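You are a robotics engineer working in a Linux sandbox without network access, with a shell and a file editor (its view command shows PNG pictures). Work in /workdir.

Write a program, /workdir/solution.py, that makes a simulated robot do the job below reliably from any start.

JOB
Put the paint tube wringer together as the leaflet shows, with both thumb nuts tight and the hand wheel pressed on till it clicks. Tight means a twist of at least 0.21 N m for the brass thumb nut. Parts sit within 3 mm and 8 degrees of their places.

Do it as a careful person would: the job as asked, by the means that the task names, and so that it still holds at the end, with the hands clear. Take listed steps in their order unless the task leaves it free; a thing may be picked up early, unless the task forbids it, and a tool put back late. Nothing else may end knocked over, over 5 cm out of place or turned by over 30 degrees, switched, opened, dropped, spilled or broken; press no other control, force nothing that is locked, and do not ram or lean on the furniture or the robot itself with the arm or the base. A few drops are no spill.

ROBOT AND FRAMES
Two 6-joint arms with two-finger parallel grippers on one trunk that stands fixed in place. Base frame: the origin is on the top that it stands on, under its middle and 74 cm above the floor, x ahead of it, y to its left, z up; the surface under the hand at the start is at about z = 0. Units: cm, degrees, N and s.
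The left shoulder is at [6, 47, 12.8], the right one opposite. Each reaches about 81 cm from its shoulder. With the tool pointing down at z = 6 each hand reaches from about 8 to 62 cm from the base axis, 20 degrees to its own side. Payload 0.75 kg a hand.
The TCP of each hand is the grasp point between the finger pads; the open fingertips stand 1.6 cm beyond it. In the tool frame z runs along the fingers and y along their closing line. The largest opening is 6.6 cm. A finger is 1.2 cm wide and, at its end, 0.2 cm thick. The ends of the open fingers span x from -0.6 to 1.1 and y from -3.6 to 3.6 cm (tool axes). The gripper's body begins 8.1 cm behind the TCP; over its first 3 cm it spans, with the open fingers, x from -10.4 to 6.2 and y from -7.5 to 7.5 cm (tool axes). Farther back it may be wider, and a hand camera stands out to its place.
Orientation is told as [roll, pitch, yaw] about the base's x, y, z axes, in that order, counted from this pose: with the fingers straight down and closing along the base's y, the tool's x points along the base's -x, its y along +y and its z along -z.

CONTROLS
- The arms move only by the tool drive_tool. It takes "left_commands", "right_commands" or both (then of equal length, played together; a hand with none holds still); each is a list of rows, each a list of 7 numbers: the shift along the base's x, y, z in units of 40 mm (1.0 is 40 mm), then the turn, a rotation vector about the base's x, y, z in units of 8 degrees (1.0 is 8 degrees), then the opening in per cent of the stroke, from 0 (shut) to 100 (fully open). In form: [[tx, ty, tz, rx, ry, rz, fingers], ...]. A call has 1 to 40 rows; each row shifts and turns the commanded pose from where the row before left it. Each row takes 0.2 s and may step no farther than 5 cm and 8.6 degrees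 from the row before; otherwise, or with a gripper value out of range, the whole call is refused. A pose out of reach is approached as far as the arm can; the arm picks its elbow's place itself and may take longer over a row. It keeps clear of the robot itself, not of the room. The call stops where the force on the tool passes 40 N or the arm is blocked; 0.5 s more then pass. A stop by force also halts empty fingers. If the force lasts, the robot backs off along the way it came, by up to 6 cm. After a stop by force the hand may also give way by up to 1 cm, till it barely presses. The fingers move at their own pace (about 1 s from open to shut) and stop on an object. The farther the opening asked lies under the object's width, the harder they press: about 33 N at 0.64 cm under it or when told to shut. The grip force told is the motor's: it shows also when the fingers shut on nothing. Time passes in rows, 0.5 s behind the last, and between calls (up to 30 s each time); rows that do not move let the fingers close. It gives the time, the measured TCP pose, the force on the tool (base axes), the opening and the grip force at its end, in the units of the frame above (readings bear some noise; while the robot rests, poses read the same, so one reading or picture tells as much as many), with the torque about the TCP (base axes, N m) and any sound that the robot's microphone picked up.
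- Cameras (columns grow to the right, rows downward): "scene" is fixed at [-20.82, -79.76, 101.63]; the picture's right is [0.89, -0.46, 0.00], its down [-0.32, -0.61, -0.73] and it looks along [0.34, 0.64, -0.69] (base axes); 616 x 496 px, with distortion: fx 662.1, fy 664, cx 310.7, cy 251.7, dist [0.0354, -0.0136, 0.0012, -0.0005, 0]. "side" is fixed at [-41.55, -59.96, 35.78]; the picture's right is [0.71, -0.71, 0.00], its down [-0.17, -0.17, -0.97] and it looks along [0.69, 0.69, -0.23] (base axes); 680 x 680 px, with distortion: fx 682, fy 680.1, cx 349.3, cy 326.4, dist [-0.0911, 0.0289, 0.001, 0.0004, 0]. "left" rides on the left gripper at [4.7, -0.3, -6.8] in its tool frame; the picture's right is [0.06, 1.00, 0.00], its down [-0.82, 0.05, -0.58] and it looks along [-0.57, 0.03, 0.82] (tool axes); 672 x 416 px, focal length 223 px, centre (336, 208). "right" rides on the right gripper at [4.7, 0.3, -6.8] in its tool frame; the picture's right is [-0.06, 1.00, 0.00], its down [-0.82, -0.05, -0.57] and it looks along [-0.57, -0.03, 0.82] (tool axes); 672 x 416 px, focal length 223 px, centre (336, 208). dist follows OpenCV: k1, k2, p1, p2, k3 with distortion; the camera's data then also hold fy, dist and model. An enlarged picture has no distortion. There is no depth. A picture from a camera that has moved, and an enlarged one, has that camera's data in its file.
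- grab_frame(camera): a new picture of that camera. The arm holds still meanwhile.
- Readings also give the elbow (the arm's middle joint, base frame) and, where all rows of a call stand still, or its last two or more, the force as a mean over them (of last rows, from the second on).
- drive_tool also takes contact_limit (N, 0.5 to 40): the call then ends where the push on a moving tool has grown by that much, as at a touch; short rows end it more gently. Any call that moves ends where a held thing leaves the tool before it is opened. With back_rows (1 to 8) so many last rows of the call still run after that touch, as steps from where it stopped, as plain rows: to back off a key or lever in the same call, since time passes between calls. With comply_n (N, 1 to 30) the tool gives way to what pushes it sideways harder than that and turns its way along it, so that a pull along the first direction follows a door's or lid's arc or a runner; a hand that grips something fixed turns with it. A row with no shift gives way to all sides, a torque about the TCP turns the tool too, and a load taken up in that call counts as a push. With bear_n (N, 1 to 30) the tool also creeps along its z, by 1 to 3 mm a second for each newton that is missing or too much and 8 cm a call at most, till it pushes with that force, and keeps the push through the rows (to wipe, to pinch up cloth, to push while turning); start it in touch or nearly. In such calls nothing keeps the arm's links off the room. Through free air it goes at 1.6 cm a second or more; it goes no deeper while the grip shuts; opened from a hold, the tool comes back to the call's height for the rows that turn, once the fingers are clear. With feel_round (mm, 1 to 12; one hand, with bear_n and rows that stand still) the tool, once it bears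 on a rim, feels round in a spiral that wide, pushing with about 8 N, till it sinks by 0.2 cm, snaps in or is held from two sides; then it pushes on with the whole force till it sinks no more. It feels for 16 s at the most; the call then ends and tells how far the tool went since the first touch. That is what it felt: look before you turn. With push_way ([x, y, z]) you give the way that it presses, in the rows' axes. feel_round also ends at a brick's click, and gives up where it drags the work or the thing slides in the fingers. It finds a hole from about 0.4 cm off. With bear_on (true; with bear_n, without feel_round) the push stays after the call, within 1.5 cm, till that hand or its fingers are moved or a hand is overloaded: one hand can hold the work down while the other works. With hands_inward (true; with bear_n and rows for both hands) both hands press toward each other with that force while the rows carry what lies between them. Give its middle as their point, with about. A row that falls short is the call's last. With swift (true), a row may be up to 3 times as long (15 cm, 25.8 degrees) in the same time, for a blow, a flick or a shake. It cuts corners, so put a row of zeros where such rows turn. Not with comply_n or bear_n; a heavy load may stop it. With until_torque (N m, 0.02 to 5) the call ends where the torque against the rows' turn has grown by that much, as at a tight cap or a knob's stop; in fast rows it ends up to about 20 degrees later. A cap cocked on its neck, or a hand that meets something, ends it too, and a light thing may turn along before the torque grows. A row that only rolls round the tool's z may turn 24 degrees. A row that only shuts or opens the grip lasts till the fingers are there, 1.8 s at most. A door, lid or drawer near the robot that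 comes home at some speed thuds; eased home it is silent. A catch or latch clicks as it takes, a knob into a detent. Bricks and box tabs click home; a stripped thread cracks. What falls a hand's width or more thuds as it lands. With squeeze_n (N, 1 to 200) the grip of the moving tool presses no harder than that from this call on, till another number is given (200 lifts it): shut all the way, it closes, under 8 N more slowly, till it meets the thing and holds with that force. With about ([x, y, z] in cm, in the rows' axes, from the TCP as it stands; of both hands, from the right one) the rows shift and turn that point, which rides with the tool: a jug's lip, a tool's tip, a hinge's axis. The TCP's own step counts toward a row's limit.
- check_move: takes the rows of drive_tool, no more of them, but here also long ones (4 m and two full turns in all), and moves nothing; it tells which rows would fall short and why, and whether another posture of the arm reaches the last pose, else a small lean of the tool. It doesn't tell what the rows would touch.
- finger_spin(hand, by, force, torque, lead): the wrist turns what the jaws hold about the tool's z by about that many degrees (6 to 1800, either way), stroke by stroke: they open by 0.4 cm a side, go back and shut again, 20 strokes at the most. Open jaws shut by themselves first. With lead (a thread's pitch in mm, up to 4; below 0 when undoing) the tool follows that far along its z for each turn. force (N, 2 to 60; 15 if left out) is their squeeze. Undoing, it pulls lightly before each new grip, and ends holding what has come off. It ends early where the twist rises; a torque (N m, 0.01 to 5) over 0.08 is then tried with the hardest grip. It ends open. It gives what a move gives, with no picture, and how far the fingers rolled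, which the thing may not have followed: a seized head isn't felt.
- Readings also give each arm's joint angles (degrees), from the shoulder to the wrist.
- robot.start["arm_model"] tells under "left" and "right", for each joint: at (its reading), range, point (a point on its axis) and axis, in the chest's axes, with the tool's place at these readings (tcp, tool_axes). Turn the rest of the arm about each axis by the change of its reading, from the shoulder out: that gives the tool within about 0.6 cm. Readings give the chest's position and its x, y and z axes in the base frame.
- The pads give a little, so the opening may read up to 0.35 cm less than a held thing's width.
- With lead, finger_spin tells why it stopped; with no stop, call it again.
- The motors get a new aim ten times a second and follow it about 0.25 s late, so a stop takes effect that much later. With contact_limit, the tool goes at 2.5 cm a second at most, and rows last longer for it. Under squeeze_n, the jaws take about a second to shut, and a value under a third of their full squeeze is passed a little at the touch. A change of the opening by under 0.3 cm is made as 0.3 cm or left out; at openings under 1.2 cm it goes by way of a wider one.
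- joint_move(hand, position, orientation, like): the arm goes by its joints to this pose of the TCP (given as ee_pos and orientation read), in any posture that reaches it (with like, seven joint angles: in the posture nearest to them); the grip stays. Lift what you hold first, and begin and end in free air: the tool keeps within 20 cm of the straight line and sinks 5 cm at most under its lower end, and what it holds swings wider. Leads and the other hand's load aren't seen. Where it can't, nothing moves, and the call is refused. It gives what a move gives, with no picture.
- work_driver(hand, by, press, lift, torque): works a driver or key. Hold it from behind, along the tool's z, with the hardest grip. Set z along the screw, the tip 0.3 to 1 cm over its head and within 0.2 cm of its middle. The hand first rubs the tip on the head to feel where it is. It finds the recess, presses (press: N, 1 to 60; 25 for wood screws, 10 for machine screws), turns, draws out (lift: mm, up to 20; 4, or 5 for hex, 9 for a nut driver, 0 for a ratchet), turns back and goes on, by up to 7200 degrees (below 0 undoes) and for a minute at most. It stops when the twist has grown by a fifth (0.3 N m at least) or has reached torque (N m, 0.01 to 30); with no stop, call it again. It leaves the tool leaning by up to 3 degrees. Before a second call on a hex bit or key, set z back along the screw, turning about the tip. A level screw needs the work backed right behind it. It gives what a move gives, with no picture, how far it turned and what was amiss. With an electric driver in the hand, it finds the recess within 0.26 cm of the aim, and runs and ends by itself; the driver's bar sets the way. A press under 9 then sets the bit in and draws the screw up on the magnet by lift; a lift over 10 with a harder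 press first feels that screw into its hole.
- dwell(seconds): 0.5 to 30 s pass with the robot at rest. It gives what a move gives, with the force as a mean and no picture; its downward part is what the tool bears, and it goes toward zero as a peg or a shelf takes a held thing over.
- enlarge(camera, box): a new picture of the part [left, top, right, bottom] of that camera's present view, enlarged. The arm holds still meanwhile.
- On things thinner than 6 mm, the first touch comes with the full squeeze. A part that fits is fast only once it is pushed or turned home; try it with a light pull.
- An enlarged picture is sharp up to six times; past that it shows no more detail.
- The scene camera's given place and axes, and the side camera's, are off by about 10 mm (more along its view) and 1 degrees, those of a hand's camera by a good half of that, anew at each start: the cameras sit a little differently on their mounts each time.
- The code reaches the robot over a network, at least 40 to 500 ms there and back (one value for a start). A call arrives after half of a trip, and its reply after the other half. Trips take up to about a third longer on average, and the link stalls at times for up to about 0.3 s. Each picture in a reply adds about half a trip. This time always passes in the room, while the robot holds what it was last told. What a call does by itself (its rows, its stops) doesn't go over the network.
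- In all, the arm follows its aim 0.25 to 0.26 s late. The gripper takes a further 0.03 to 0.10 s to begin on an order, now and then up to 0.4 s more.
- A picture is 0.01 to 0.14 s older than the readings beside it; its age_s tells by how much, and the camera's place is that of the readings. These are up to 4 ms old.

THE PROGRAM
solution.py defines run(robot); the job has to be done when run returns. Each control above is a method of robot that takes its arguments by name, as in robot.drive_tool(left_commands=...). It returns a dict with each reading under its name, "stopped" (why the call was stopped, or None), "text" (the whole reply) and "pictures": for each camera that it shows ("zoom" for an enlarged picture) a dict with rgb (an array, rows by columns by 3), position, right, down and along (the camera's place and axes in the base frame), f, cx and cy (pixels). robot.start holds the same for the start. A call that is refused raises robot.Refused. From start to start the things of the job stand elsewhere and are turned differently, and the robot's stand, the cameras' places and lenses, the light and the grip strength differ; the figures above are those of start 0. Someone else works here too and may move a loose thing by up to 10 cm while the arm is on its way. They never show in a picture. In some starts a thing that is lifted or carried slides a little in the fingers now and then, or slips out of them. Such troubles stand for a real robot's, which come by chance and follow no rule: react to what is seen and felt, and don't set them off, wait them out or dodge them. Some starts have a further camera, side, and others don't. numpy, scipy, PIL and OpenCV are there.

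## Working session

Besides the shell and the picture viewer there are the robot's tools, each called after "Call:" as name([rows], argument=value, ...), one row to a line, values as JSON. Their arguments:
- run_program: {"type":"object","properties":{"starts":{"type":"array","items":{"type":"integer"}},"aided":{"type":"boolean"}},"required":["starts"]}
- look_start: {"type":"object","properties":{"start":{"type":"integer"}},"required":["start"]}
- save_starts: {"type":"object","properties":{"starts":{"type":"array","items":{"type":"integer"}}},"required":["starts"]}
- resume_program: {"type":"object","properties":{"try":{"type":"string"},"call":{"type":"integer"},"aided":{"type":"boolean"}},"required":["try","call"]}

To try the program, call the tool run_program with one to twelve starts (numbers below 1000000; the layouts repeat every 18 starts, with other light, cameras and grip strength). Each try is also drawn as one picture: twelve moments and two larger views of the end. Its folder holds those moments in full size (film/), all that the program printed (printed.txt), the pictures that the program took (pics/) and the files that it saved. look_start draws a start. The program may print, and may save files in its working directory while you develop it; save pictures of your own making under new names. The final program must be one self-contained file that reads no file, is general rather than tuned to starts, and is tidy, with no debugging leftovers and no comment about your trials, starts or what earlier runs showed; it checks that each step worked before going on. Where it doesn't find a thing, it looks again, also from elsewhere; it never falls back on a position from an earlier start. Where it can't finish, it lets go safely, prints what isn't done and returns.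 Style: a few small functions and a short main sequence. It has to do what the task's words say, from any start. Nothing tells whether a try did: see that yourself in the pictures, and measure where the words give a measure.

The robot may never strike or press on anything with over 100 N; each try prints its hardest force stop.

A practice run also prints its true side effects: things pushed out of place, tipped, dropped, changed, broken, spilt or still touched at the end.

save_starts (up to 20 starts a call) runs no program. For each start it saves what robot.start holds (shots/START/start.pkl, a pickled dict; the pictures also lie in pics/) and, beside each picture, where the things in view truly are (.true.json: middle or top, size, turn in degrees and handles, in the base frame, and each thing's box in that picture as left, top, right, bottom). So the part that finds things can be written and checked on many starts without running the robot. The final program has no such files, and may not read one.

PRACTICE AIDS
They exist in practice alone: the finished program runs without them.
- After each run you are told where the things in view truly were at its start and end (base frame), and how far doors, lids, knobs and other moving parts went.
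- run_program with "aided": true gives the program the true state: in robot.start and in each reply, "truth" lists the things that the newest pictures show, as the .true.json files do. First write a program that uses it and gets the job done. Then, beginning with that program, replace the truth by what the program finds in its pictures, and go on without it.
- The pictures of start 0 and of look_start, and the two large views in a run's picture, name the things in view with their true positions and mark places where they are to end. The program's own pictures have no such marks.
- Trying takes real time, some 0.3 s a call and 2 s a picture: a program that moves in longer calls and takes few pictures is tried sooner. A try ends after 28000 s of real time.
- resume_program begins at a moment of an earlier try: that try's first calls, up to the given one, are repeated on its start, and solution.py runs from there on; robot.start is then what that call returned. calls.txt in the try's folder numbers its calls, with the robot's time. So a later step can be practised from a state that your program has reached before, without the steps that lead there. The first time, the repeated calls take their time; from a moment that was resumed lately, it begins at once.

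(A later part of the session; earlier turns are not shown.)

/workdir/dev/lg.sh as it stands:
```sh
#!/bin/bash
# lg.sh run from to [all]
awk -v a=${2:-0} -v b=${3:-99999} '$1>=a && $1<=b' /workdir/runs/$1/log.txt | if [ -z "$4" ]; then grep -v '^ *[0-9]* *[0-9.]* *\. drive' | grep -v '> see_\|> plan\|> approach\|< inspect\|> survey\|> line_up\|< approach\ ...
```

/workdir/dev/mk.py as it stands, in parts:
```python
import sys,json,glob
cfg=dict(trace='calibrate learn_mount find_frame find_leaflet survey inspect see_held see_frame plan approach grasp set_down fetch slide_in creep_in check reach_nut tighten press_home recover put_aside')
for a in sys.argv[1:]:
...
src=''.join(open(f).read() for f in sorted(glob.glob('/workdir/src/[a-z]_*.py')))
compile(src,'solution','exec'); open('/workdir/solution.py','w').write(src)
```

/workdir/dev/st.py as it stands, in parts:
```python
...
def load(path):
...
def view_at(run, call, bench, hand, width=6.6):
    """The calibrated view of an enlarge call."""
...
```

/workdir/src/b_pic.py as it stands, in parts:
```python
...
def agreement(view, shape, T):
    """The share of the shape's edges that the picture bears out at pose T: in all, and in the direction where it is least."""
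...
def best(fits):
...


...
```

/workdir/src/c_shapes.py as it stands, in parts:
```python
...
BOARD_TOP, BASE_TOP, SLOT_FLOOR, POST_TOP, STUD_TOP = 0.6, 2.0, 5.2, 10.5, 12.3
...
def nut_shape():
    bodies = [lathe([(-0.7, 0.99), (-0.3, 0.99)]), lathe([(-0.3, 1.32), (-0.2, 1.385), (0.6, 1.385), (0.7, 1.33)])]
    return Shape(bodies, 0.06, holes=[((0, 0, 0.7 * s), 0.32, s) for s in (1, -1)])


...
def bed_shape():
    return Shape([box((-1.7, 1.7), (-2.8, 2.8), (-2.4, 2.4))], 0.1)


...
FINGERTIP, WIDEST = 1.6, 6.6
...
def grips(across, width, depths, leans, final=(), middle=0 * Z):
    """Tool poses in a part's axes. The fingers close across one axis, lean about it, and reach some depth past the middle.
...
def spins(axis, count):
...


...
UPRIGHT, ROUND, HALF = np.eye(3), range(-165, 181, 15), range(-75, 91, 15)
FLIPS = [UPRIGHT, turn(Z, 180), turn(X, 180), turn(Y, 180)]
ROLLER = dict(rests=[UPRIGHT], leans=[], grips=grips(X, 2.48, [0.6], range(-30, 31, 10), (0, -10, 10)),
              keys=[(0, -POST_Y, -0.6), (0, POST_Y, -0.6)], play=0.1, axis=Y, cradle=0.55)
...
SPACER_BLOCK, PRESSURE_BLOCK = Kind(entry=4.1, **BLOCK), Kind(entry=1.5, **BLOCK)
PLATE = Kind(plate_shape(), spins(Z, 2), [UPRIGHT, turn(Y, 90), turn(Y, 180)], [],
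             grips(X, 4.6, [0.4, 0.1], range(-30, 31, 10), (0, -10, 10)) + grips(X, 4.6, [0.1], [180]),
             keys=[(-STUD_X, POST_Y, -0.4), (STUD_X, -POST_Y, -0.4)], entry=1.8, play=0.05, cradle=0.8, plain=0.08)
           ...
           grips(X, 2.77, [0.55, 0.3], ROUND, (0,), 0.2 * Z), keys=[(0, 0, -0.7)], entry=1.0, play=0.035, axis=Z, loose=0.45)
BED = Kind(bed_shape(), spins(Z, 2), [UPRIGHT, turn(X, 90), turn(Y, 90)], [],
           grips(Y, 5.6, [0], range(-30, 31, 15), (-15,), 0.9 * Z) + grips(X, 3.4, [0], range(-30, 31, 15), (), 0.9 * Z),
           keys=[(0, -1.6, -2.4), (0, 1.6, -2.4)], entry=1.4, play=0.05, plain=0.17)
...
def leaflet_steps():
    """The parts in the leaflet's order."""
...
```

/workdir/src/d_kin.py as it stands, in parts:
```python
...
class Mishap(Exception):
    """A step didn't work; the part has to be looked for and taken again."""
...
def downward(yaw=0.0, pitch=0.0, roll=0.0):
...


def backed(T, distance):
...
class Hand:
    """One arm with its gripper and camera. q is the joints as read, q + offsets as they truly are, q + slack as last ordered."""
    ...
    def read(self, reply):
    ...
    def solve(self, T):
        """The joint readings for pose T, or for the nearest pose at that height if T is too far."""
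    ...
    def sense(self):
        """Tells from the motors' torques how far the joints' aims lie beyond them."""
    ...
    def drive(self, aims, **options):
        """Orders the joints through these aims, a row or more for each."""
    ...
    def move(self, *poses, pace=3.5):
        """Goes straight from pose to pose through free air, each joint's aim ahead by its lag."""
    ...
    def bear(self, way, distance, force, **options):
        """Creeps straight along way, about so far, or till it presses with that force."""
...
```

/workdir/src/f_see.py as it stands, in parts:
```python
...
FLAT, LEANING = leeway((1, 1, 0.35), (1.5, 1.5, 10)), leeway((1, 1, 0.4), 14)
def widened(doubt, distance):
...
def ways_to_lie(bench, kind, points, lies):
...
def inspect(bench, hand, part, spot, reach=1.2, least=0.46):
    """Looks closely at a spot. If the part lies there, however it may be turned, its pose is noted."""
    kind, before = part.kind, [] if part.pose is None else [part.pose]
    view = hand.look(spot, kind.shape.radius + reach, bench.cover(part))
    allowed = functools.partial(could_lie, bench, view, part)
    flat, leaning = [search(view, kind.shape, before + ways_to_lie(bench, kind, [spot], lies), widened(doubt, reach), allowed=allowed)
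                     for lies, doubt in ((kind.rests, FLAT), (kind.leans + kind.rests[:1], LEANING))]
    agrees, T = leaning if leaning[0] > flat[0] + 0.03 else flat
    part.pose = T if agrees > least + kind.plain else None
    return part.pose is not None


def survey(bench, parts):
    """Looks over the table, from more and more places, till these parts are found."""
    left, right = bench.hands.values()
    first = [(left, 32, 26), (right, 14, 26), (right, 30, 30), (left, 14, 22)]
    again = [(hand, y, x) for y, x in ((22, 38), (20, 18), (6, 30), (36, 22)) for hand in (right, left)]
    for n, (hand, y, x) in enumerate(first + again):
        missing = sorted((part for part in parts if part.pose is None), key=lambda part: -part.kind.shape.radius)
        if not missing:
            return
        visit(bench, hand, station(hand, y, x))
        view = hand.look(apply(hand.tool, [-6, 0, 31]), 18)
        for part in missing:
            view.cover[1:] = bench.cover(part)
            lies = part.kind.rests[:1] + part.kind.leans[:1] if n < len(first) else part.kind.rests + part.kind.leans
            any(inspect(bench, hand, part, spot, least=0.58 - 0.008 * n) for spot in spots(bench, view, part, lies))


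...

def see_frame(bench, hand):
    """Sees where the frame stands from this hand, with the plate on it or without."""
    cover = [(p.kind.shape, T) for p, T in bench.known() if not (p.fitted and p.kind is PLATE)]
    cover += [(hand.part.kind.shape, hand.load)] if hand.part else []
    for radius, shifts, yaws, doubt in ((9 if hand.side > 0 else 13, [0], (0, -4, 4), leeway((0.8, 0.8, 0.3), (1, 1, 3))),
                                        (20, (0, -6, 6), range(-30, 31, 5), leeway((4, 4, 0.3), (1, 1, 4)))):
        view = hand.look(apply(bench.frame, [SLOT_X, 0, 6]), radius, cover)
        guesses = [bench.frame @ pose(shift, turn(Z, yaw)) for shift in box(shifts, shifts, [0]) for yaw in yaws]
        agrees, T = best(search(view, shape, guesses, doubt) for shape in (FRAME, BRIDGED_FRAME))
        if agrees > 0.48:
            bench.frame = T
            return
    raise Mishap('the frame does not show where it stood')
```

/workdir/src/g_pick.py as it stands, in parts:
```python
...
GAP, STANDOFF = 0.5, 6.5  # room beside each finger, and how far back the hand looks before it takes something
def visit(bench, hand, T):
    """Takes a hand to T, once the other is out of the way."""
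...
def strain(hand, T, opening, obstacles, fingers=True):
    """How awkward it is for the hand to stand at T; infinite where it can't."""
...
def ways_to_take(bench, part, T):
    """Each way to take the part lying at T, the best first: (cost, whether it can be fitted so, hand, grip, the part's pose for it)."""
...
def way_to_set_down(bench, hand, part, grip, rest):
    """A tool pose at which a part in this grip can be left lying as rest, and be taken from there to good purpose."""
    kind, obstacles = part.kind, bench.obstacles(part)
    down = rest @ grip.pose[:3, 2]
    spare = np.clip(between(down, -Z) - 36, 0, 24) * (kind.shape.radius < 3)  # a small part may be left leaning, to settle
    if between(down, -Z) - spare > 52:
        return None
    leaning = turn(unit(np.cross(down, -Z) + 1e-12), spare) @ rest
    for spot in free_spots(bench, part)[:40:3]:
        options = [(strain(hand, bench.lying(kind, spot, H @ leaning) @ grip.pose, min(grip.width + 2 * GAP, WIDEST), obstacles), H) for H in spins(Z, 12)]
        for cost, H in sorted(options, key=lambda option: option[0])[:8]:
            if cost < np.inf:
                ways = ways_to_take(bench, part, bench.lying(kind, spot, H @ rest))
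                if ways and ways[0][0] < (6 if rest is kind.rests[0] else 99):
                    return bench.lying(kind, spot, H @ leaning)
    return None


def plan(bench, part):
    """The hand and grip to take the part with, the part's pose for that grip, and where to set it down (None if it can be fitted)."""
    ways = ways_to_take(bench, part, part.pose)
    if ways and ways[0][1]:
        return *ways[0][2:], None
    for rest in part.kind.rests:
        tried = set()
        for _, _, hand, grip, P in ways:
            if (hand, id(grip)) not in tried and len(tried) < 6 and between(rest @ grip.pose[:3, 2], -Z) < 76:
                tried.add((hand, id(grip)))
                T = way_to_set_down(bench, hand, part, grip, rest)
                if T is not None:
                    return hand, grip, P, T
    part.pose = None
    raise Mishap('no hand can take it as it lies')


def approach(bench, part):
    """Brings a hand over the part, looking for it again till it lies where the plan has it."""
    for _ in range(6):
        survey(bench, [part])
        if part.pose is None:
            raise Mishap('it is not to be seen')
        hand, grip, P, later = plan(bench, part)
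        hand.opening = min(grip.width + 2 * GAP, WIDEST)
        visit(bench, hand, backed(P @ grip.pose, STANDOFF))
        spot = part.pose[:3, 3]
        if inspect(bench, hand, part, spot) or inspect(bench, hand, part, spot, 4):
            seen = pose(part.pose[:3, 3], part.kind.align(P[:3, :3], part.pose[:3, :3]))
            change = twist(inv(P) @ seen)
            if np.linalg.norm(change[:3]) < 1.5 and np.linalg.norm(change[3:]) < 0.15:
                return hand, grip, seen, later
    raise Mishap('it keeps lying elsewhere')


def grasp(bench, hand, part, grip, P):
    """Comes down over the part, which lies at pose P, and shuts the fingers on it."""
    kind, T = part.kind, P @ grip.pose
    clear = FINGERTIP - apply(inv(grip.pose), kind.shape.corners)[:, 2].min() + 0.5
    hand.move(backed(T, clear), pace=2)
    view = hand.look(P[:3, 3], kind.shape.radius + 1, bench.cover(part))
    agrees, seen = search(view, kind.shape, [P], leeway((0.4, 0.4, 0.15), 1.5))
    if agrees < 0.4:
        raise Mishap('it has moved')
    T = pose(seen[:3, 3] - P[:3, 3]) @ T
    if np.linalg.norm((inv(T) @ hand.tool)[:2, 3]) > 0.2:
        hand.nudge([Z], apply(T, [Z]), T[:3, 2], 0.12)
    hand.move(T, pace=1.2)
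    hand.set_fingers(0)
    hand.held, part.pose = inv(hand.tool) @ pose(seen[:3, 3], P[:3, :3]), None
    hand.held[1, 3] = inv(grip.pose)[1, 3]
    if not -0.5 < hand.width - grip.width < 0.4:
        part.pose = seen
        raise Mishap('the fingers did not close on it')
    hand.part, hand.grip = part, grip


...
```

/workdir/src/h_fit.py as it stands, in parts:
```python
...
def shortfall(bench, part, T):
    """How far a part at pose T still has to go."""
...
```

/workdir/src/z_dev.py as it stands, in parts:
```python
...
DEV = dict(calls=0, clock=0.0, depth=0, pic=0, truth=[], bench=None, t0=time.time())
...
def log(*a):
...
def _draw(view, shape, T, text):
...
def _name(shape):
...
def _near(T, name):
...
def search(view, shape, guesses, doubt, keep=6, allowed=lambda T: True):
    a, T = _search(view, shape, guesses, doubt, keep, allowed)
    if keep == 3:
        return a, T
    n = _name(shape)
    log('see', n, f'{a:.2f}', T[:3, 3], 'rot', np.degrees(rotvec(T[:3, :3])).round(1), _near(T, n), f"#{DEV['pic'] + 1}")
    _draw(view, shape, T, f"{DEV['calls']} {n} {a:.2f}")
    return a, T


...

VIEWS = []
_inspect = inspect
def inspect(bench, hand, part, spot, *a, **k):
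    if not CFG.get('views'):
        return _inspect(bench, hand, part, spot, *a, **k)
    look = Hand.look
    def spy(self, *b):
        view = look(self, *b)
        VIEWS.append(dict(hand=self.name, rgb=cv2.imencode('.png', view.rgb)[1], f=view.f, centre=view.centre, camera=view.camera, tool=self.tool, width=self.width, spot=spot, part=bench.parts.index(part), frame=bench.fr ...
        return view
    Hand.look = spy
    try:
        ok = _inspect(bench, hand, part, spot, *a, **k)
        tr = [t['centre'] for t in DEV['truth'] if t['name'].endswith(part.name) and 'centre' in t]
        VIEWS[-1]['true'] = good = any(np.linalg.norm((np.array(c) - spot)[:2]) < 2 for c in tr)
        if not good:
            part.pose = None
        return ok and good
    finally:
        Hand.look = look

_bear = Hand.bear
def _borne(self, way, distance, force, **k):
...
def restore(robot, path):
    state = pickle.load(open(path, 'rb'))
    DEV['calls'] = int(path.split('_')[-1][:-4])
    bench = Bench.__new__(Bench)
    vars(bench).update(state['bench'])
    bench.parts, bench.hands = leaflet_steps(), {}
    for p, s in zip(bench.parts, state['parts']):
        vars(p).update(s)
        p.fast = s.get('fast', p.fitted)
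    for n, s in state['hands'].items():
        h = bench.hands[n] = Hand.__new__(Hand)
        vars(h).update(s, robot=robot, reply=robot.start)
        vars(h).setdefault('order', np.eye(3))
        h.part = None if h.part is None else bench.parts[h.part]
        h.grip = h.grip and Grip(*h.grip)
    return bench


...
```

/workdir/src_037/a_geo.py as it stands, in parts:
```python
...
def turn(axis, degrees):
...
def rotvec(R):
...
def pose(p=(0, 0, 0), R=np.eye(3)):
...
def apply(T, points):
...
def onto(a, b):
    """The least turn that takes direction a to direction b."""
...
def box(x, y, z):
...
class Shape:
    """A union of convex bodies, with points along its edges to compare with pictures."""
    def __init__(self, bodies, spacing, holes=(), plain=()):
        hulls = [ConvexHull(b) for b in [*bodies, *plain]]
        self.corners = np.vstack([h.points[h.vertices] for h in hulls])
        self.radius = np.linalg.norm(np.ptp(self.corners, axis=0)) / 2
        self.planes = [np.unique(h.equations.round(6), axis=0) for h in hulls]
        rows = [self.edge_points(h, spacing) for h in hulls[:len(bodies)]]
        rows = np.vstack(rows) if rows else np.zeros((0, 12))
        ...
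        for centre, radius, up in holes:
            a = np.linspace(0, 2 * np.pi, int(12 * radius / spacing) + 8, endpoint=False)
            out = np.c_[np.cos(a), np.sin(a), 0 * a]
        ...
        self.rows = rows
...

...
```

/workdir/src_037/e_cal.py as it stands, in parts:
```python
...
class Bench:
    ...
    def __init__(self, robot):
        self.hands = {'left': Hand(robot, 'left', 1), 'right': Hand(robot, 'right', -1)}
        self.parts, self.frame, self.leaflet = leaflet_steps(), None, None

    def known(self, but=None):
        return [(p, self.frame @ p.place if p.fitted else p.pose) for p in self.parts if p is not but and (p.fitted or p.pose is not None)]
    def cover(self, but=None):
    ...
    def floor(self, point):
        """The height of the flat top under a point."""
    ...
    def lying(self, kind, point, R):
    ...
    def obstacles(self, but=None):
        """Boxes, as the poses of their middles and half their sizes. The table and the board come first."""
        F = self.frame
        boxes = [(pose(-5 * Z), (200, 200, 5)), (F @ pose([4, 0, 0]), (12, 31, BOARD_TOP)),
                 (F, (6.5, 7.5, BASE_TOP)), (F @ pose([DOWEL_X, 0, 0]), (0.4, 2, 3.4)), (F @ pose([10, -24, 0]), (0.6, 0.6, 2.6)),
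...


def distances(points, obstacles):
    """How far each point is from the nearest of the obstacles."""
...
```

```bash
cd /workdir && for s in 42 43; do n=$(grep -m1 '! plan' runs/040_start$s/log.txt | awk '{print $1}'); echo == $s $n; dev/lg.sh 040_start$s $((n-4)) $((n+22)) | head -42; done; n=$(grep -m1 'not show in its place\|< check False' runs/040_start42/log.txt | awk '{print $1}'); echo == $n;  dev/lg.sh 040_start42 $((n-7)) $((n+9))
```

```text
== 42 407
 404 913.5 roll -157 -> -158 tq 0.34 w 2.63 [([32.4, -0.3, 12.0], 115.0), ([28.9, 4.2, 6.5], -90.0)]
 405 914.4 roll -155 -> -156 tq 0.43 w 2.63 [([32.4, -0.3, 12.0], 112.0), ([28.9, 4.2, 6.5], -90.0)]
 407 917.2 < tighten None cpu 4.6
 407 917.2 CHECKPOINT before thumb nut
 407 917.2 > fetch thumb nut
 407 917.2 ! plan no hand can take it as it lies
 407 917.2 ! approach no hand can take it as it lies
 407 917.2 ! fetch no hand can take it as it lies
 407 917.2 CHECKPOINT mishap thumb nut
 407 917.2 > recover thumb nut
 412 930.6 > check left thumb nut grip(w2.77 z[ 0. 0. -1.] p[0. 0. 1.25] True)
 413 930.6 see FRAME 0.41 [28.35 4. 0.11] rot [-0.2 -0.4 -0. ] true [28.9, 4.2, 6.5] yaw -90.0 tilt 0 #207
 413 930.6 see BRIDGED 0.74 [28.33 3.99 0.02] rot [0.2 0.2 0.3] #208
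 414 930.6 see NUT 0.14 [28.76 8.62 11.8 ] rot [-2.6 -0.6 0.4] true [32.4, -0.3, 12.0] yaw 112.0 tilt 0 #209
 414 930.6 < check False cpu 1.8
 415 940.3 > check left thumb nut grip(w2.77 z[ 0. 0. -1.] p[0. 0. 1.25] True)
 416 940.3 see FRAME 0.43 [28.4 4.03 0.44] rot [ 0.5 -0.5 -0.1] true [28.9, 4.2, 6.5] yaw -90.0 tilt 0 #210
 416 940.3 see BRIDGED 0.81 [28.26 4.13 -0.06] rot [0.7 0.3 0.1] #211
 417 940.3 see NUT 0.10 [28.75 8.25 12.19] rot [0.9 0.7 0.2] true [32.4, -0.3, 12.0] yaw 112.0 tilt 0 #212
 417 940.3 < check False cpu 1.4
 417 940.3 < recover None cpu 3.2
 417 940.3 CHECKPOINT before thumb nut
 417 940.3 > fetch thumb nut
 419 950.4 > inspect left thumb nut [53.33 32.31 0.98]
 420 950.4 see NUT 0.18 [54.6 31.49 1.41] rot [88.1 -3.4 -3.4] true [32.4, -0.3, 12.0] yaw 112.0 tilt 0 #213
 420 950.4 see NUT 0.29 [51.61 32.47 1.84] rot [41.3 43.2 80.5] true [32.4, -0.3, 12.0] yaw 112.0 tilt 0 #214
 420 950.4 > inspect left thumb nut [30.6 18.37 1.53]
 421 950.4 see NUT 0.20 [30.64 18.95 2.05] rot [89.8 -8.1 -8.2] true [32.4, -0.3, 12.0] yaw 112.0 tilt 0 #215
 421 950.4 see NUT 0.26 [30.62 19.22 1.86] rot [63.4 1.2 -0.8] true [32.4, -0.3, 12.0] yaw 112.0 tilt 0 #216
 425 972.6 > inspect right thumb nut [ 30.45 -25.71 0.19]
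 426 972.6 see NUT 0.75 [ 30.48 -25.89 0.98] rot [ 0.2 -0.9 -1.7] true [31.2, -26.2, 1.3] yaw -17.0 tilt 0 #217
 426 972.6 see NUT 0.75 [ 30.47 -25.89 1.01] rot [ 0.4 -0.5 11.2] true [31.2, -26.2, 1.3] yaw -17.0 tilt 0 #218
 426 972.6 < survey None cpu 21.4
 426 972.6 < plan (right,grip(w2.77 z[ 0. 0. -1.] p[0. 0. 1.25] True),[ 30.48 -25.89 0.98],[12. -6. 0.7]) cpu 2.0
 427 987.1 > inspect right thumb nut [ 30.48 -25.89 0.98]
 428 987.1 see NUT 0.80 [ 30.44 -26.26 1.35] rot [-0.3 0.5 -0.7] true [31.2, -26.2, 1.3] yaw -17.0 tilt 0 #219
 428 987.1 see NUT 0.80 [ 30.44 -26.26 1.36] rot [-0.3 0.5 0.2] true [31.2, -26.2, 1.3] yaw -17.0 tilt 0 #220
 428 987.1 > grasp right thumb nut grip(w2.77 z[ 0. 0. -1.] p[0. 0. 1.25] True) [ 30.44 -26.26 1.35]
== 43 359
 355 857.8 roll -154 -> -154 tq 0.16 w 2.64 [([32.2, 4.5, 12.0], 55.0), ([28.8, 9.1, 6.5], -91.0)]
 356 858.7 roll -151 -> -152 tq 0.27 w 2.63 [([32.2, 4.5, 12.0], 55.0), ([28.8, 9.1, 6.5], -91.0)]
 357 859.6 roll -149 -> -149 tq 0.43 w 2.64 [([32.2, 4.5, 12.0], 55.0), ([28.8, 9.1, 6.5], -91.0)]
 359 862.5 < tighten None cpu 4.0
 359 862.5 CHECKPOINT before thumb nut
 359 862.5 > fetch thumb nut
 359 862.5 ! plan no hand can take it as it lies
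 359 862.5 ! approach no hand can take it as it lies
 359 862.5 ! fetch no hand can take it as it lies
 359 862.5 CHECKPOINT mishap thumb nut
 359 862.5 > recover thumb nut
 364 876.1 > check left thumb nut grip(w2.77 z[ 0. 0. -1.] p[0. 0. 1.25] True)
 365 876.1 see FRAME 0.52 [28.54 9.14 0.09] rot [-0.2 -0.2 -2.6] true [28.8, 9.1, 6.5] yaw -91.0 tilt 0 #195
 365 876.1 see BRIDGED 0.77 [28.51 9.14 0.02] rot [ 0.3 0.5 -2.6] #196
 366 876.1 see NUT 0.13 [29.23 13.86 12.23] rot [-1.4 0.1 -2.3] true [32.2, 4.5, 12.0] yaw 55.0 tilt 0 #197
 366 876.1 < check False cpu 1.7
 367 885.8 > check left thumb nut grip(w2.77 z[ 0. 0. -1.] p[0. 0. 1.25] True)
 368 885.8 see FRAME 0.54 [28.56 9.18 0.06] rot [ 0.3 -0. -2.4] true [28.8, 9.1, 6.5] yaw -91.0 tilt 0 #198
 368 885.8 see BRIDGED 0.78 [28.55 9.18 -0.01] rot [ 0.6 0.2 -2.6] #199
 369 885.8 see NUT 0.10 [29.21 13.42 11.93] rot [ 0.7 -0.9 -2.7] true [32.2, 4.5, 12.0] yaw 55.0 tilt 0 #200
 369 885.8 < check False cpu 1.4
 369 885.8 < recover None cpu 3.1
 369 885.8 CHECKPOINT before thumb nut
 369 885.8 > fetch thumb nut
 371 896.0 > inspect left thumb nut [49.72 28.05 0.98]
 372 896.0 see NUT 0.24 [50.08 28.6 1.56] rot [88.8 -9.5 -9.7] true [32.2, 4.5, 12.0] yaw 55.0 tilt 0 #201
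 372 896.0 see NUT 0.30 [48.48 29.11 1.45] rot [47.7 39.9 70.9] true [32.2, 4.5, 12.0] yaw 55.0 tilt 0 #202
 372 896.0 > inspect left thumb nut [30.81 24.02 1.48]
 373 896.0 see NUT 0.23 [31.04 24.09 1.82] rot [90.7 -3.8 -3.7] true [32.2, 4.5, 12.0] yaw 55.0 tilt 0 #203
 373 896.0 see NUT 0.23 [31.05 24.47 1.47] rot [ 51.7 -20.7 -27.9] true [32.2, 4.5, 12.0] yaw 55.0 tilt 0 #204
 375 909.2 > inspect right thumb nut [ 30.78 -14.28 1.07]
 376 909.2 see NUT 0.61 [ 30.68 -14.51 1.11] rot [-0.4 0.6 0.6] true [31.1, -14.4, 1.3] yaw 122.0 tilt 0 #205
 376 909.2 see NUT 0.62 [ 30.87 -14.36 0.64] rot [ 9.9 -6.7 -30.6] true [31.1, -14.4, 1.3] yaw 122.0 tilt 0 #206
 376 909.2 < survey None cpu 14.0
 376 909.2 < plan (right,grip(w2.77 z[ 0. 0. -1.] p[0. 0. 1.25] True),[ 30.68 -14.51 1.11],[12. -6. 0.7]) cpu 1.9
 377 921.2 > inspect right thumb nut [ 30.68 -14.51 1.11]
 378 921.2 see NUT 0.75 [ 30.76 -14.15 1.41] rot [-0.4 0.3 0.7] true [31.1, -14.4, 1.3] yaw 122.0 tilt 0 #207
 378 921.2 see NUT 0.76 [ 30.76 -14.16 1.41] rot [ -0.5 -0.3 -88.6] true [31.1, -14.4, 1.3] yaw 122.0 tilt 0 #208
 378 921.2 > grasp right thumb nut grip(w2.77 z[ 0. 0. -1.] p[0. 0. 1.25] True) [ 30.76 -14.15 1.41]
 380 925.1 see NUT 0.75 [ 30.74 -14.15 1.39] rot [ 0.3 0.2 150.8] true [31.1, -14.4, 1.3] yaw 122.0 tilt 0 #209
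== 136
 130 408.9 see BLOCK 0.76 [30.29 8.47 11.91] rot [ 0.2 -0.3 0.4] true [31.0, 8.5, 11.9] yaw -90.0 tilt 0 #98
 130 408.9 < see_held 0.00 cpu 0.3
 131 408.9 see FRAME 0.80 [28.48 3.98 0.02] rot [ 0.2 -0.3 0.4] true [29.0, 4.0, 6.5] yaw -90.0 tilt 0 #99
 131 408.9 see BRIDGED 0.61 [28.48 3.98 0.05] rot [ 0.2 -0.3 0.4] #100
 131 408.9 nudge [ 0.04 -0.02 0. 0.04 -0.02 0. ] -> [ 0.04 -0.02 0. 0.04 -0.02 0. ] 0 calls
 131 408.9 > creep_in left
 132 417.8 bear 5 [-0.07 0. 4.76] [ 0. -0. -0.] -> [ 0.04 -0.01 0.19] [-0.3 -0.2 0.2] F [0.66, -1.18, 6.99] 
 132 417.8 < creep_in True cpu 0.0
 132 417.8 < slide_in None cpu 3.5
 134 421.1 > check left white spacer block grip(w1.75 z[ 0. 0. -1.] p[0. 0. 1.2] True)
 135 421.1 see FRAME 0.81 [28.46 3.97 -0.01] rot [ 0.2 -0.3 0.4] true [29.0, 4.0, 6.5] yaw -90.0 tilt 0 #101
 135 421.1 see BRIDGED 0.57 [28.46 3.97 0. ] rot [ 0.1 -0.3 0.3] #102
 136 421.1 see BLOCK 0.53 [30.44 8.56 6.89] rot [-1.5 0.3 0.4] true [31.0, 8.5, 7.2] yaw -90.0 tilt 10 #103
 136 421.1 < check False cpu 1.8
 136 421.1 CHECKPOINT mishap white spacer block
 136 421.1 > recover white spacer block
 141 431.5 > check left white spacer block grip(w1.75 z[ 0. 0. -1.] p[0. 0. 1.2] True)
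 142 431.5 see FRAME 0.79 [28.47 3.93 0.1 ] rot [ 0.1 -0.2 0.4] true [29.0, 4.0, 6.5] yaw -90.0 tilt 0 #104
 142 431.5 see BRIDGED 0.50 [28.46 3.94 0.15] rot [0.1 0.1 0.1] #105
 143 431.5 see BLOCK 0.71 [30.41 8.38 7.46] rot [-9.7 -0.3 0.5] true [31.0, 8.5, 7.2] yaw -90.0 tilt 10 #106
 143 431.5 < check True cpu 2.6
 143 431.5 < recover None cpu 2.7
 143 431.5 CHECKPOINT before steel roller
 143 431.5 > fetch steel roller
 143 431.5 < plan (left,grip(w2.48 z[ 0. 0. -1.] p[0. 0. 1.] True),[31.02 23.6 2.8 ],None) cpu 0.1
 144 440.8 > inspect left steel roller [31.02 23.6 2.8 ]
 145 440.8 see STEEL 0.70 [30.79 23.94 2.44] rot [-0.6 -0.8 0.6] true [31.5, 24.0, 2.4] yaw -58.0 tilt 90 #107
 145 440.8 see STEEL 0.70 [30.79 23.95 2.47] rot [-0.4 7.2 0.5] true [31.5, 24.0, 2.4] yaw -58.0 tilt 90 #108
 145 440.8 > grasp left steel roller grip(w2.48 z[ 0. 0. -1.] p[0. 0. 1.] True) [30.79 23.94 2.44]
```

```bash
cd /workdir && rm -rf src_040 && cp -r src src_040 && python3 - <<'EOF'
import re
def sub(f,a,b):
    s=open('src/'+f).read(); assert s.count(a)==1,(f,a,s.count(a)); open('src/'+f,'w').write(s.replace(a,b))
sub('a_geo.py',"int(12 * radius / spacing) + 8","int(24 * radius / spacing) + 16")
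sub('c_shapes.py',"holes=[((0, 0, 0.7 * s), 0.32, s) for s in (1, -1)])","holes=[((0, 0, 0.7), 0.32, 1), ((0, 0, -0.7), 0.41, -1)])")
sub('c_shapes.py',"return Shape([box((-1.7, 1.7), (-2.8, 2.8), (-2.4, 2.4))], 0.1)","return Shape([box((-1.7, 1.7), (-2.8, 2.8), (-2.4, 2.4))], 0.1, holes=[((0, y, -2.4), 0.45, -1) for y in (-1.6, 1.6)])")
sub('c_shapes.py',"grips=grips(X, 2.48, [0.6], range(-30, 31, 10), (0, -10, 10)),","grips=grips(X, 2.48, [0.9, 0.6], range(-30, 31, 10), (0, -10, 10)),")
sub('c_shapes.py',"""[UPRIGHT, turn(Y, 90), turn(Y, 180)], [],
             grips(X, 4.6, [0.4, 0.1], range(-30, 31, 10), (0, -10, 10)) + grips(X, 4.6, [0.1], [180]),""",
"""[UPRIGHT, turn(X, 90), turn(X, 180)], [turn(Y, a) for a in (25, 50, 70, 110, 130, 155)] + [turn(X, 20), turn(X, 160)],
             grips(X, 4.6, [0.9, 0.4, 0.1], ROUND, (0, -15, 15)) + grips(X, 4.6, [-0.2], ROUND),""")
sub('c_shapes.py',"""[UPRIGHT, turn(X, 90), turn(Y, 90)], [],
           grips(Y, 5.6, [0], range(-30, 31, 15), (-15,), 0.9 * Z) + grips(X, 3.4, [0], range(-30, 31, 15), (), 0.9 * Z),""",
"""[UPRIGHT, turn(X, 90), turn(Y, 90), turn(X, 180)], [turn(axis, a) for axis in (X, Y) for a in (25, 65, 115, 155)],
           grips(Y, 5.6, [0], [-15], (-15,), 0.9 * Z) + grips(Y, 5.6, [0, -0.7], ROUND) + grips(X, 3.4, [0, -0.7], ROUND),""")

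sub('e_cal.py',"""self.parts, self.frame, self.leaflet = leaflet_steps(), None, None
""","""self.parts, self.frame, self.leaflet = leaflet_steps(), None, None
        self.looks = 0  # wide looks over the table since a part was last taken
""")
sub('e_cal.py',"The table and the board come first.","The table, the board and the frame's base come first.")
sub('e_cal.py',"(F @ pose([4, 0, 0]), (12, 31, BOARD_TOP)),","(F @ pose([4, 0, BOARD_TOP - 5]), (12, 31, 5)),")

sub('f_see.py',"""    flat, leaning = [search(view, kind.shape, before + ways_to_lie(bench, kind, [spot], lies), widened(doubt, reach), allowed=allowed)
                     for lies, doubt in ((kind.rests, FLAT), (kind.leans + kind.rests[:1], LEANING))]
    agrees, T = leaning if leaning[0] > flat[0] + 0.03 else flat
    part.pose = T if agrees > least + kind.plain else None
""","""    agrees = 0.0
    for lies, doubt, margin in ((kind.rests, FLAT, 0), (kind.rests[:1] + kind.leans, LEANING, 0.03)):
        guesses = [ways_to_lie(bench, kind, [spot], [lie]) for lie in lies] + [before] * len(before)
        found = best(search(view, kind.shape, poses, widened(doubt, reach), 4, allowed) for poses in guesses)
        if found[0] > agrees + margin:
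            agrees, part.pose = found
        if agrees > 0.75:
            break
    if agrees < least + kind.plain:
        part.pose = None
""")
sub('f_see.py',"""    for n, (hand, y, x) in enumerate(first + again):
        missing = sorted((part for part in parts if part.pose is None), key=lambda part: -part.kind.shape.radius)
        if not missing:
            return
""","""    for _ in first + again:
        missing = sorted((part for part in parts if part.pose is None), key=lambda part: -part.kind.shape.radius)
        if not missing:
            return
        n, bench.looks = bench.looks, bench.looks + 1
        hand, y, x = (first + again)[n % len(first + again)]
""")
sub('f_see.py',"lies = part.kind.rests[:1] + part.kind.leans[:1] if n < len(first) else part.kind.rests + part.kind.leans","lies = part.kind.rests[:1 if n < len(first) else None] + part.kind.leans[:1]")
sub('f_see.py',"least=0.58 - 0.008 * n","least=0.58 - 0.008 * min(n, 12)")

sub('g_pick.py',"""(None if it can be fitted).\"\"\"
    ways = ways_to_take(bench, part, part.pose)
""","""(None if it can be fitted).
    There may be no such plan.\"\"\"
    into, half = bench.obstacles(part)
    sunk = -distances(apply(part.pose, part.kind.shape.corners), (into[:3], half[:3])).min()
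    ways = ways_to_take(bench, part, pose(max(sunk, 0) * Z) @ part.pose)
""")
sub('g_pick.py',"""    part.pose = None
    raise Mishap('no hand can take it as it lies')
""","""    return None


def way_to_rake(bench, part):
    \"\"\"The hand, the tool's pose behind the part or on top of it, and the stroke that draws the part into the open.\"\"\"
    into, half = obstacles = bench.obstacles(part)
    middle, points, options = part.pose[:3, 3], apply(part.pose, part.kind.shape.points), []
    for way in np.array(spins(Z, 12)) @ X:
        room = np.mean([min(3, distances(points + d * way, (into[2:], half[2:])).min()) for d in (1, 2, 3, 4)])
        far = max(58, min(np.linalg.norm(middle + 4 * way - hand.shoulder) for hand in bench.hands.values()))
        line = points[abs((points - middle) @ np.cross(Z, way)) < 0.6]
        behind = ((middle - line) @ way).max() + 0.8
        for back, height, extra in ((behind, bench.floor(middle - behind * way), 0), (0, line[:, 2].max(), 3)):
            tip = np.r_[(middle - back * way)[:2], height + 0.6]
            for hand, H, pitch in itertools.product(bench.hands.values(), spins(Z, 12), (0, -35, 35)):
                T, stroke = backed(pose(tip, H @ downward(pitch=pitch)), FINGERTIP), (4 + 1.5 * bool(back)) * way
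                cost = sum(strain(hand, pose(t * stroke) @ T, 0, obstacles) for t in (0, 1))
                options.append((cost + extra + far - 4 * room, hand, T, stroke))
    cost, *way = min(options, key=lambda option: option[0])
    if cost == np.inf:
        part.pose = None
        raise Mishap('no hand can get at it')
    return way


def rake(bench, part):
    \"\"\"Draws a part that can't be taken as it lies into the open, with the shut fingers bearing lightly on what is under them.\"\"\"
    for _ in range(2):
        hand, T, stroke = way_to_rake(bench, part)
        hand.opening = 0
        visit(bench, hand, backed(T, STANDOFF))
        if not inspect(bench, hand, part, part.pose[:3, 3]) or plan(bench, part):
            return
    hand.move(T, pace=1.2)
    hand.bear(-Z, 1, 2)
    hand.drive([hand.solve(pose(t * stroke) @ hand.tool) + hand.slack for t in np.arange(1, 41) / 40], bear_n=2, push_way=[0, 0, -1])
    hand.sense()
    hand.move(backed(hand.tool, STANDOFF), pace=2)
    inspect(bench, hand, part, part.pose[:3, 3] + 0.7 * stroke, 4)
""")
sub('g_pick.py',"""        hand, grip, P, later = plan(bench, part)
""","""        way = plan(bench, part)
        if way is None:
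            rake(bench, part)
            continue
        hand, grip, P, later = way
""")
sub('g_pick.py',"    hand.part, hand.grip = part, grip\n","    hand.part, hand.grip, bench.looks = part, grip, 0\n")
sub('h_fit.py',"""        see_frame(bench, hand)
    return shortfall(""","""        see_frame(bench, hand)
        if shortfall(bench, part, hand.load) < -0.25:
            raise Mishap('it slides down its stud, so it is the wrong way up')
    return shortfall(""")
sub('z_dev.py',"    if keep == 3:\n        return a, T","    if keep in (3, 4):\n        DEV.setdefault('cands', []).append((a, T, view))\n        return a, T")
sub('z_dev.py',"    vars(bench).update(state['bench'])","    vars(bench).update(dict(looks=0), **state['bench'])")
s=open('src/z_dev.py').read()
i,j=s.index("VIEWS = []"),s.index("_bear = Hand.bear")
s=s[:i]+'''VIEWS = []
_inspect = inspect
def inspect(bench, hand, part, spot, *a, **k):
    DEV['cands'] = []
    ok = _inspect(bench, hand, part, spot, *a, **k)
    c = DEV['cands']
    a, T, view = next((x for x in c if x[1] is part.pose), best(c))
    n = _name(part.kind.shape)
    log('see', n, f'{a:.2f}', T[:3, 3], 'rot', np.degrees(rotvec(T[:3, :3])).round(1), _near(T, n), f"#{DEV['pic'] + 1}", 'up', T[2, :3].round(2), 'OK' if ok else 'no', np.array([x[0] for x in c]))
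    _draw(view, part.kind.shape, T, f"{DEV['calls']} {n} {a:.2f}")
    return ok

'''+s[j:]
open('src/z_dev.py','w').write(s)
s=open('dev/mk.py').read()
s=s.replace("recover put_aside'","recover put_aside rake way_to_rake'")
s=s.replace("compile(src","src=src.replace(\"json.load(open('/workdir/dev/cfg.json'))\",repr(cfg))\ncompile(src")
open('dev/mk.py','w').write(s)
s=open('dev/st.py').read().replace("vars(bench).update(state['bench'])","vars(bench).update(dict(looks=0), **state['bench'])"); open('dev/st.py','w').write(s)
EOF
cd dev && cat > r1.py <<'EOF'
from st import *
b=load('040_start36/ck_251.pkl'); part=b.parts[6]
class H:
    def __init__(s,v): s.v=v
    def look(s,p,r,cover=()): s.v.cover[1:]=cover; return s.v
for call,h,spot in [(254,'left',[21.09,9.4,1.89]),(257,'right',[21.23,8.16,1.25]),(260,'right',[26.99,-19.86,.91]),(265,'left',[20.8,9.04,2.57]),(266,'left',[16.55,10.44,1.27]),(271,'right',[37.63,-22.04,2.39]),(360,'left',[21.15,8.89,.78])]:
    v,_=view_at('040_start36',call,b,b.hands[h]); part.pose=None
    t=time.time(); ok=inspect(b,H(v),part,np.array(spot),least=0.3)
    print(call,ok and (round(agreement(v,PLATE.shape,part.pose),2),part.pose[:3,3],part.pose[2,:3]),round(time.time()-t,1))
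t=time.time(); p=plan(b,part); print('plan',p and (p[0].name,p[1].pose[:3,2],p[1].pose[:3,3],p[3]),time.time()-t)
t=time.time(); h,T,s=way_to_rake(b,part); print(h.name,T,s,time.time()-t)
# flips on a free table
for k,lie in [(6,turn(X,180)),(6,turn(X,90)),(7,turn(X,180)),(7,turn(X,90)),(9,turn(X,180)),(9,turn(X,90)),(9,turn(Y,90)),(10,turn(X,180)),(10,UPRIGHT),(10,turn(X,90)@turn(Z,15)),(4,turn(X,90)),(4,turn(Y,90))]:
  for yaw in (10,75):
    part=b.parts[k]; keep=part.pose; part.pose=b.lying(part.kind,[14,14,0],turn(Z,yaw)@lie); out=[]; t=time.time()
    for _ in range(5):
        p=plan(b,part)
        if p is None: out.append('NONE'); break
        out.append(p[0].name[0]+str(p[1].pose[:3,2].round(1)))
        if p[3] is None: break
        out.append(str(p[3][:3,3].round(0))+str(p[3][2,:3].round(2)))
        rest=max(part.kind.rests,key=lambda R:R[2]@p[3][2,:3])
        R=p[3][:3,:3]; part.pose=b.lying(part.kind,p[3][:3,3],R@onto(rest[2],R[2]))
    print(part.name,lie[2].round(0),yaw,*out,round(time.time()-t,1)); part.pose=keep
EOF
python3 r1.py
```

```text
254 (0.81, array([21.23,  8.66,  1.63]), array([-0.5 ,  0.01,  0.86])) 13.9
257 (0.82, array([20.88,  9.04,  1.56]), array([-0.51, -0.  ,  0.86])) 15.6
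260 False 14.8
265 (0.83, array([21.03,  8.75,  1.56]), array([-0.51,  0.01,  0.86])) 13.9
266 (0.41, array([16.49, 10.21,  0.38]), array([-0.05, -0.04,  1.  ])) 13.8
271 (0.46, array([ 38.06, -22.75,   2.92]), array([-0.98, -0.11,  0.19])) 13.8
360 (0.83, array([21.01,  8.75,  1.61]), array([-0.51,  0.01,  0.86])) 12.5
plan ('right', array([ 0.,  0., -1.]), array([0. , 0. , 1.8]), array([[ -1. ,  -0. ,   0. ,  12. ],
       [  0. ,  -1. ,   0. , -12. ],
       [  0. ,   0. ,   1. ,   0.4],
       [  0. ,   0. ,   0. ,   1. ]])) 0.38985681533813477
left [[-1.    0.    0.   24.01]
 [ 0.    1.    0.    8.75]
 [ 0.    0.   -1.    4.2 ]
 [ 0.    0.    0.    1.  ]] [-5.5  0.   0. ] 3.407724142074585
bridge plate [ 0.  0. -1.] 10 l[0. 0. 1.] [ 12. -10.   0.][ 0.  0. -1.] r[0. 0. 1.] [ 12. -12.   0.][ 0.  0. -1.] r[0. 0. 1.] [ 12. -12.   0.][ 0.  0. -1.] r[0. 0. 1.] [ 12. -12.   0.][ 0.  0. -1.] r[0. 0. 1.] [ 12. -12.   0.][ 0.  0. -1.] 1.8
bridge plate [ 0.  0. -1.] 75 l[ 0.  -0.7  0.7] [ 12. -12.   6.][0. 1. 0.] r[ 0. -1. -0.] [ 12. -12.   6.][0. 1. 0.] r[ 0. -1. -0.] [ 12. -12.   6.][0. 1. 0.] r[ 0. -1. -0.] [ 12. -12.   6.][0. 1. 0.] r[ 0. -1. -0.] [ 12. -12.   6.][0. 1. 0.] 2.1
bridge plate [0. 1. 0.] 10 l[ 0. -1. -0.] [10. 12.  6.][0. 1. 0.] l[ 0. -1. -0.] [10. 12.  6.][0. 1. 0.] l[ 0. -1. -0.] [10. 12.  6.][0. 1. 0.] l[ 0. -1. -0.] [10. 12.  6.][0. 1. 0.] l[ 0. -1. -0.] [10. 12.  6.][0. 1. 0.] 1.8
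bridge plate [0. 1. 0.] 75 l[ 0. -1. -0.] [10. 12.  6.][0. 1. 0.] l[ 0. -1. -0.] [10. 12.  6.][0. 1. 0.] l[ 0. -1. -0.] [10. 12.  6.][0. 1. 0.] l[ 0. -1. -0.] [10. 12.  6.][0. 1. 0.] l[ 0. -1. -0.] [10. 12.  6.][0. 1. 0.] 1.9
thumb nut [ 0.  0. -1.] 10 l[0. 0. 1.] [12. -4.  1.][ 0.  0. -1.] l[0. 0. 1.] [12. -4.  1.][ 0.  0. -1.] l[0. 0. 1.] [12. -4.  1.][ 0.  0. -1.] l[0. 0. 1.] [12. -4.  1.][ 0.  0. -1.] l[0. 0. 1.] [12. -4.  1.][ 0.  0. -1.] 18.3
thumb nut [ 0.  0. -1.] 75 l[0. 0. 1.] [12. -4.  1.][ 0.  0. -1.] l[0. 0. 1.] [12. -4.  1.][ 0.  0. -1.] l[0. 0. 1.] [12. -4.  1.][ 0.  0. -1.] l[0. 0. 1.] [12. -4.  1.][ 0.  0. -1.] l[0. 0. 1.] [12. -4.  1.][ 0.  0. -1.] 17.1
thumb nut [0. 1. 0.] 10 l[ 0.  -1.  -0.3] [12. -4.  1.][-0.    0.41  0.91] l[ 0.  0. -1.] 3.9
thumb nut [0. 1. 0.] 75 l[ 0.  -1.  -0.3] [12. -4.  1.][-0.    0.41  0.91] l[ 0.  0. -1.] 4.4
tube bed [ 0.  0. -1.] 10 l[ 0.  -0.7  0.7] [16. -8.  3.][0. 1. 0.] r[ 0. -1. -0.] [16. -8.  3.][0. 1. 0.] l[ 0. -1. -0.] [16. -8.  3.][0. 1. 0.] l[ 0. -1. -0.] [16. -8.  3.][0. 1. 0.] l[ 0. -1. -0.] [16. -8.  3.][0. 1. 0.] 1.6
tube bed [ 0.  0. -1.] 75 l[ 0.  -0.7  0.7] [16. -8.  3.][0. 1. 0.] r[ 0. -1. -0.] [16. -8.  3.][0. 1. 0.] l[ 0. -1. -0.] [16. -8.  3.][0. 1. 0.] l[ 0. -1. -0.] [16. -8.  3.][0. 1. 0.] l[ 0. -1. -0.] [16. -8.  3.][0. 1. 0.] 1.7
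tube bed [0. 1. 0.] 10 l[ 0. -1. -0.] [16. -8.  3.][0. 1. 0.] l[ 0. -1. -0.] [16. -8.  3.][0. 1. 0.] l[ 0. -1. -0.] [16. -8.  3.][0. 1. 0.] l[ 0. -1. -0.] [16. -8.  3.][0. 1. 0.] l[ 0. -1. -0.] [16. -8.  3.][0. 1. 0.] 1.6
tube bed [0. 1. 0.] 75 l[ 0. -1. -0.] [16. -8.  3.][0. 1. 0.] l[ 0. -1. -0.] [16. -8.  3.][0. 1. 0.] l[ 0. -1. -0.] [16. -8.  3.][0. 1. 0.] l[ 0. -1. -0.] [16. -8.  3.][0. 1. 0.] l[ 0. -1. -0.] [16. -8.  3.][0. 1. 0.] 1.6
tube bed [-1.  0.  0.] 10 l[ 1.  0. -0.] [16. -8.  2.][-1.  0.  0.] l[ 1.  0. -0.] [16. -8.  2.][-1.  0.  0.] l[ 1.  0. -0.] [16. -8.  2.][-1.  0.  0.] l[ 1.  0. -0.] [16. -8.  2.][-1.  0.  0.] l[ 1.  0. -0.] [16. -8.  2.][-1.  0.  0.] 1.6
tube bed [-1.  0.  0.] 75 l[ 1.  0. -0.] [16. -8.  2.][-1.  0.  0.] l[ 1.  0. -0.] [16. -8.  2.][-1.  0.  0.] l[ 1.  0. -0.] [16. -8.  2.][-1.  0.  0.] l[ 1.  0. -0.] [16. -8.  2.][-1.  0.  0.] l[ 1.  0. -0.] [16. -8.  2.][-1.  0.  0.] 1.6
hand wheel [ 0.  0. -1.] 10 l[-0.  0.  1.] [16. -8.  2.][ 0.  0. -1.] r[-0.  0.  1.] [16. -8.  2.][ 0.  0. -1.] r[-0.  0.  1.] [16. -8.  2.][ 0.  0. -1.] r[-0.  0.  1.] [16. -8.  2.][ 0.  0. -1.] r[-0.  0.  1.] [16. -8.  2.][ 0.  0. -1.] 4.6
hand wheel [ 0.  0. -1.] 75 l[-0.  0.  1.] [16. -8.  2.][ 0.  0. -1.] r[-0.  0.  1.] [16. -8.  2.][ 0.  0. -1.] r[-0.  0.  1.] [16. -8.  2.][ 0.  0. -1.] r[-0.  0.  1.] [16. -8.  2.][ 0.  0. -1.] r[-0.  0.  1.] [16. -8.  2.][ 0.  0. -1.] 4.6
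hand wheel [0. 0. 1.] 10 r[ 0.2 -0.7 -0.7] 0.3
hand wheel [0. 0. 1.] 75 r[ 0.2 -0.7 -0.7] 0.3
hand wheel [0. 1. 0.] 10 r[ 0.2 -0.7 -0.7] 0.2
hand wheel [0. 1. 0.] 75 l[ 0.3 -1.  -0. ] [16. -8.  2.][0.26 0.97 0.  ] l[ 0.3 -1.  -0. ] [16. -8.  2.][0.26 0.97 0.  ] l[ 0.3 -1.  -0. ] [16. -8.  2.][0.26 0.97 0.  ] l[ 0.3 -1.  -0. ] [16. -8.  2.][0.26 0.97 0.  ] l[ 0.3 -1.  -0. ] [16. -8.  2.][0.26 0.97 0.  ] 2.3
red pressure block [0. 1. 0.] 10 l[ 0.  -1.  -0.3] [18. -4.  1.][-0.    0.41  0.91] l[ 0.  0. -1.] 1.0
red pressure block [0. 1. 0.] 75 l[ 0.  -1.  -0.3] [18. -4.  1.][-0.    0.41  0.91] l[ 0.  0. -1.] 1.4
red pressure block [-1.  0.  0.] 10 l[ 1.   0.  -0.3] [18. -4.  1.][-0.41  0.    0.91] l[ 0.  0. -1.] 0.9
red pressure block [-1.  0.  0.] 75 l[ 1.   0.  -0.3] [18. -4.  1.][-0.41  0.    0.91] l[ 0.  0. -1.] 1.4
```

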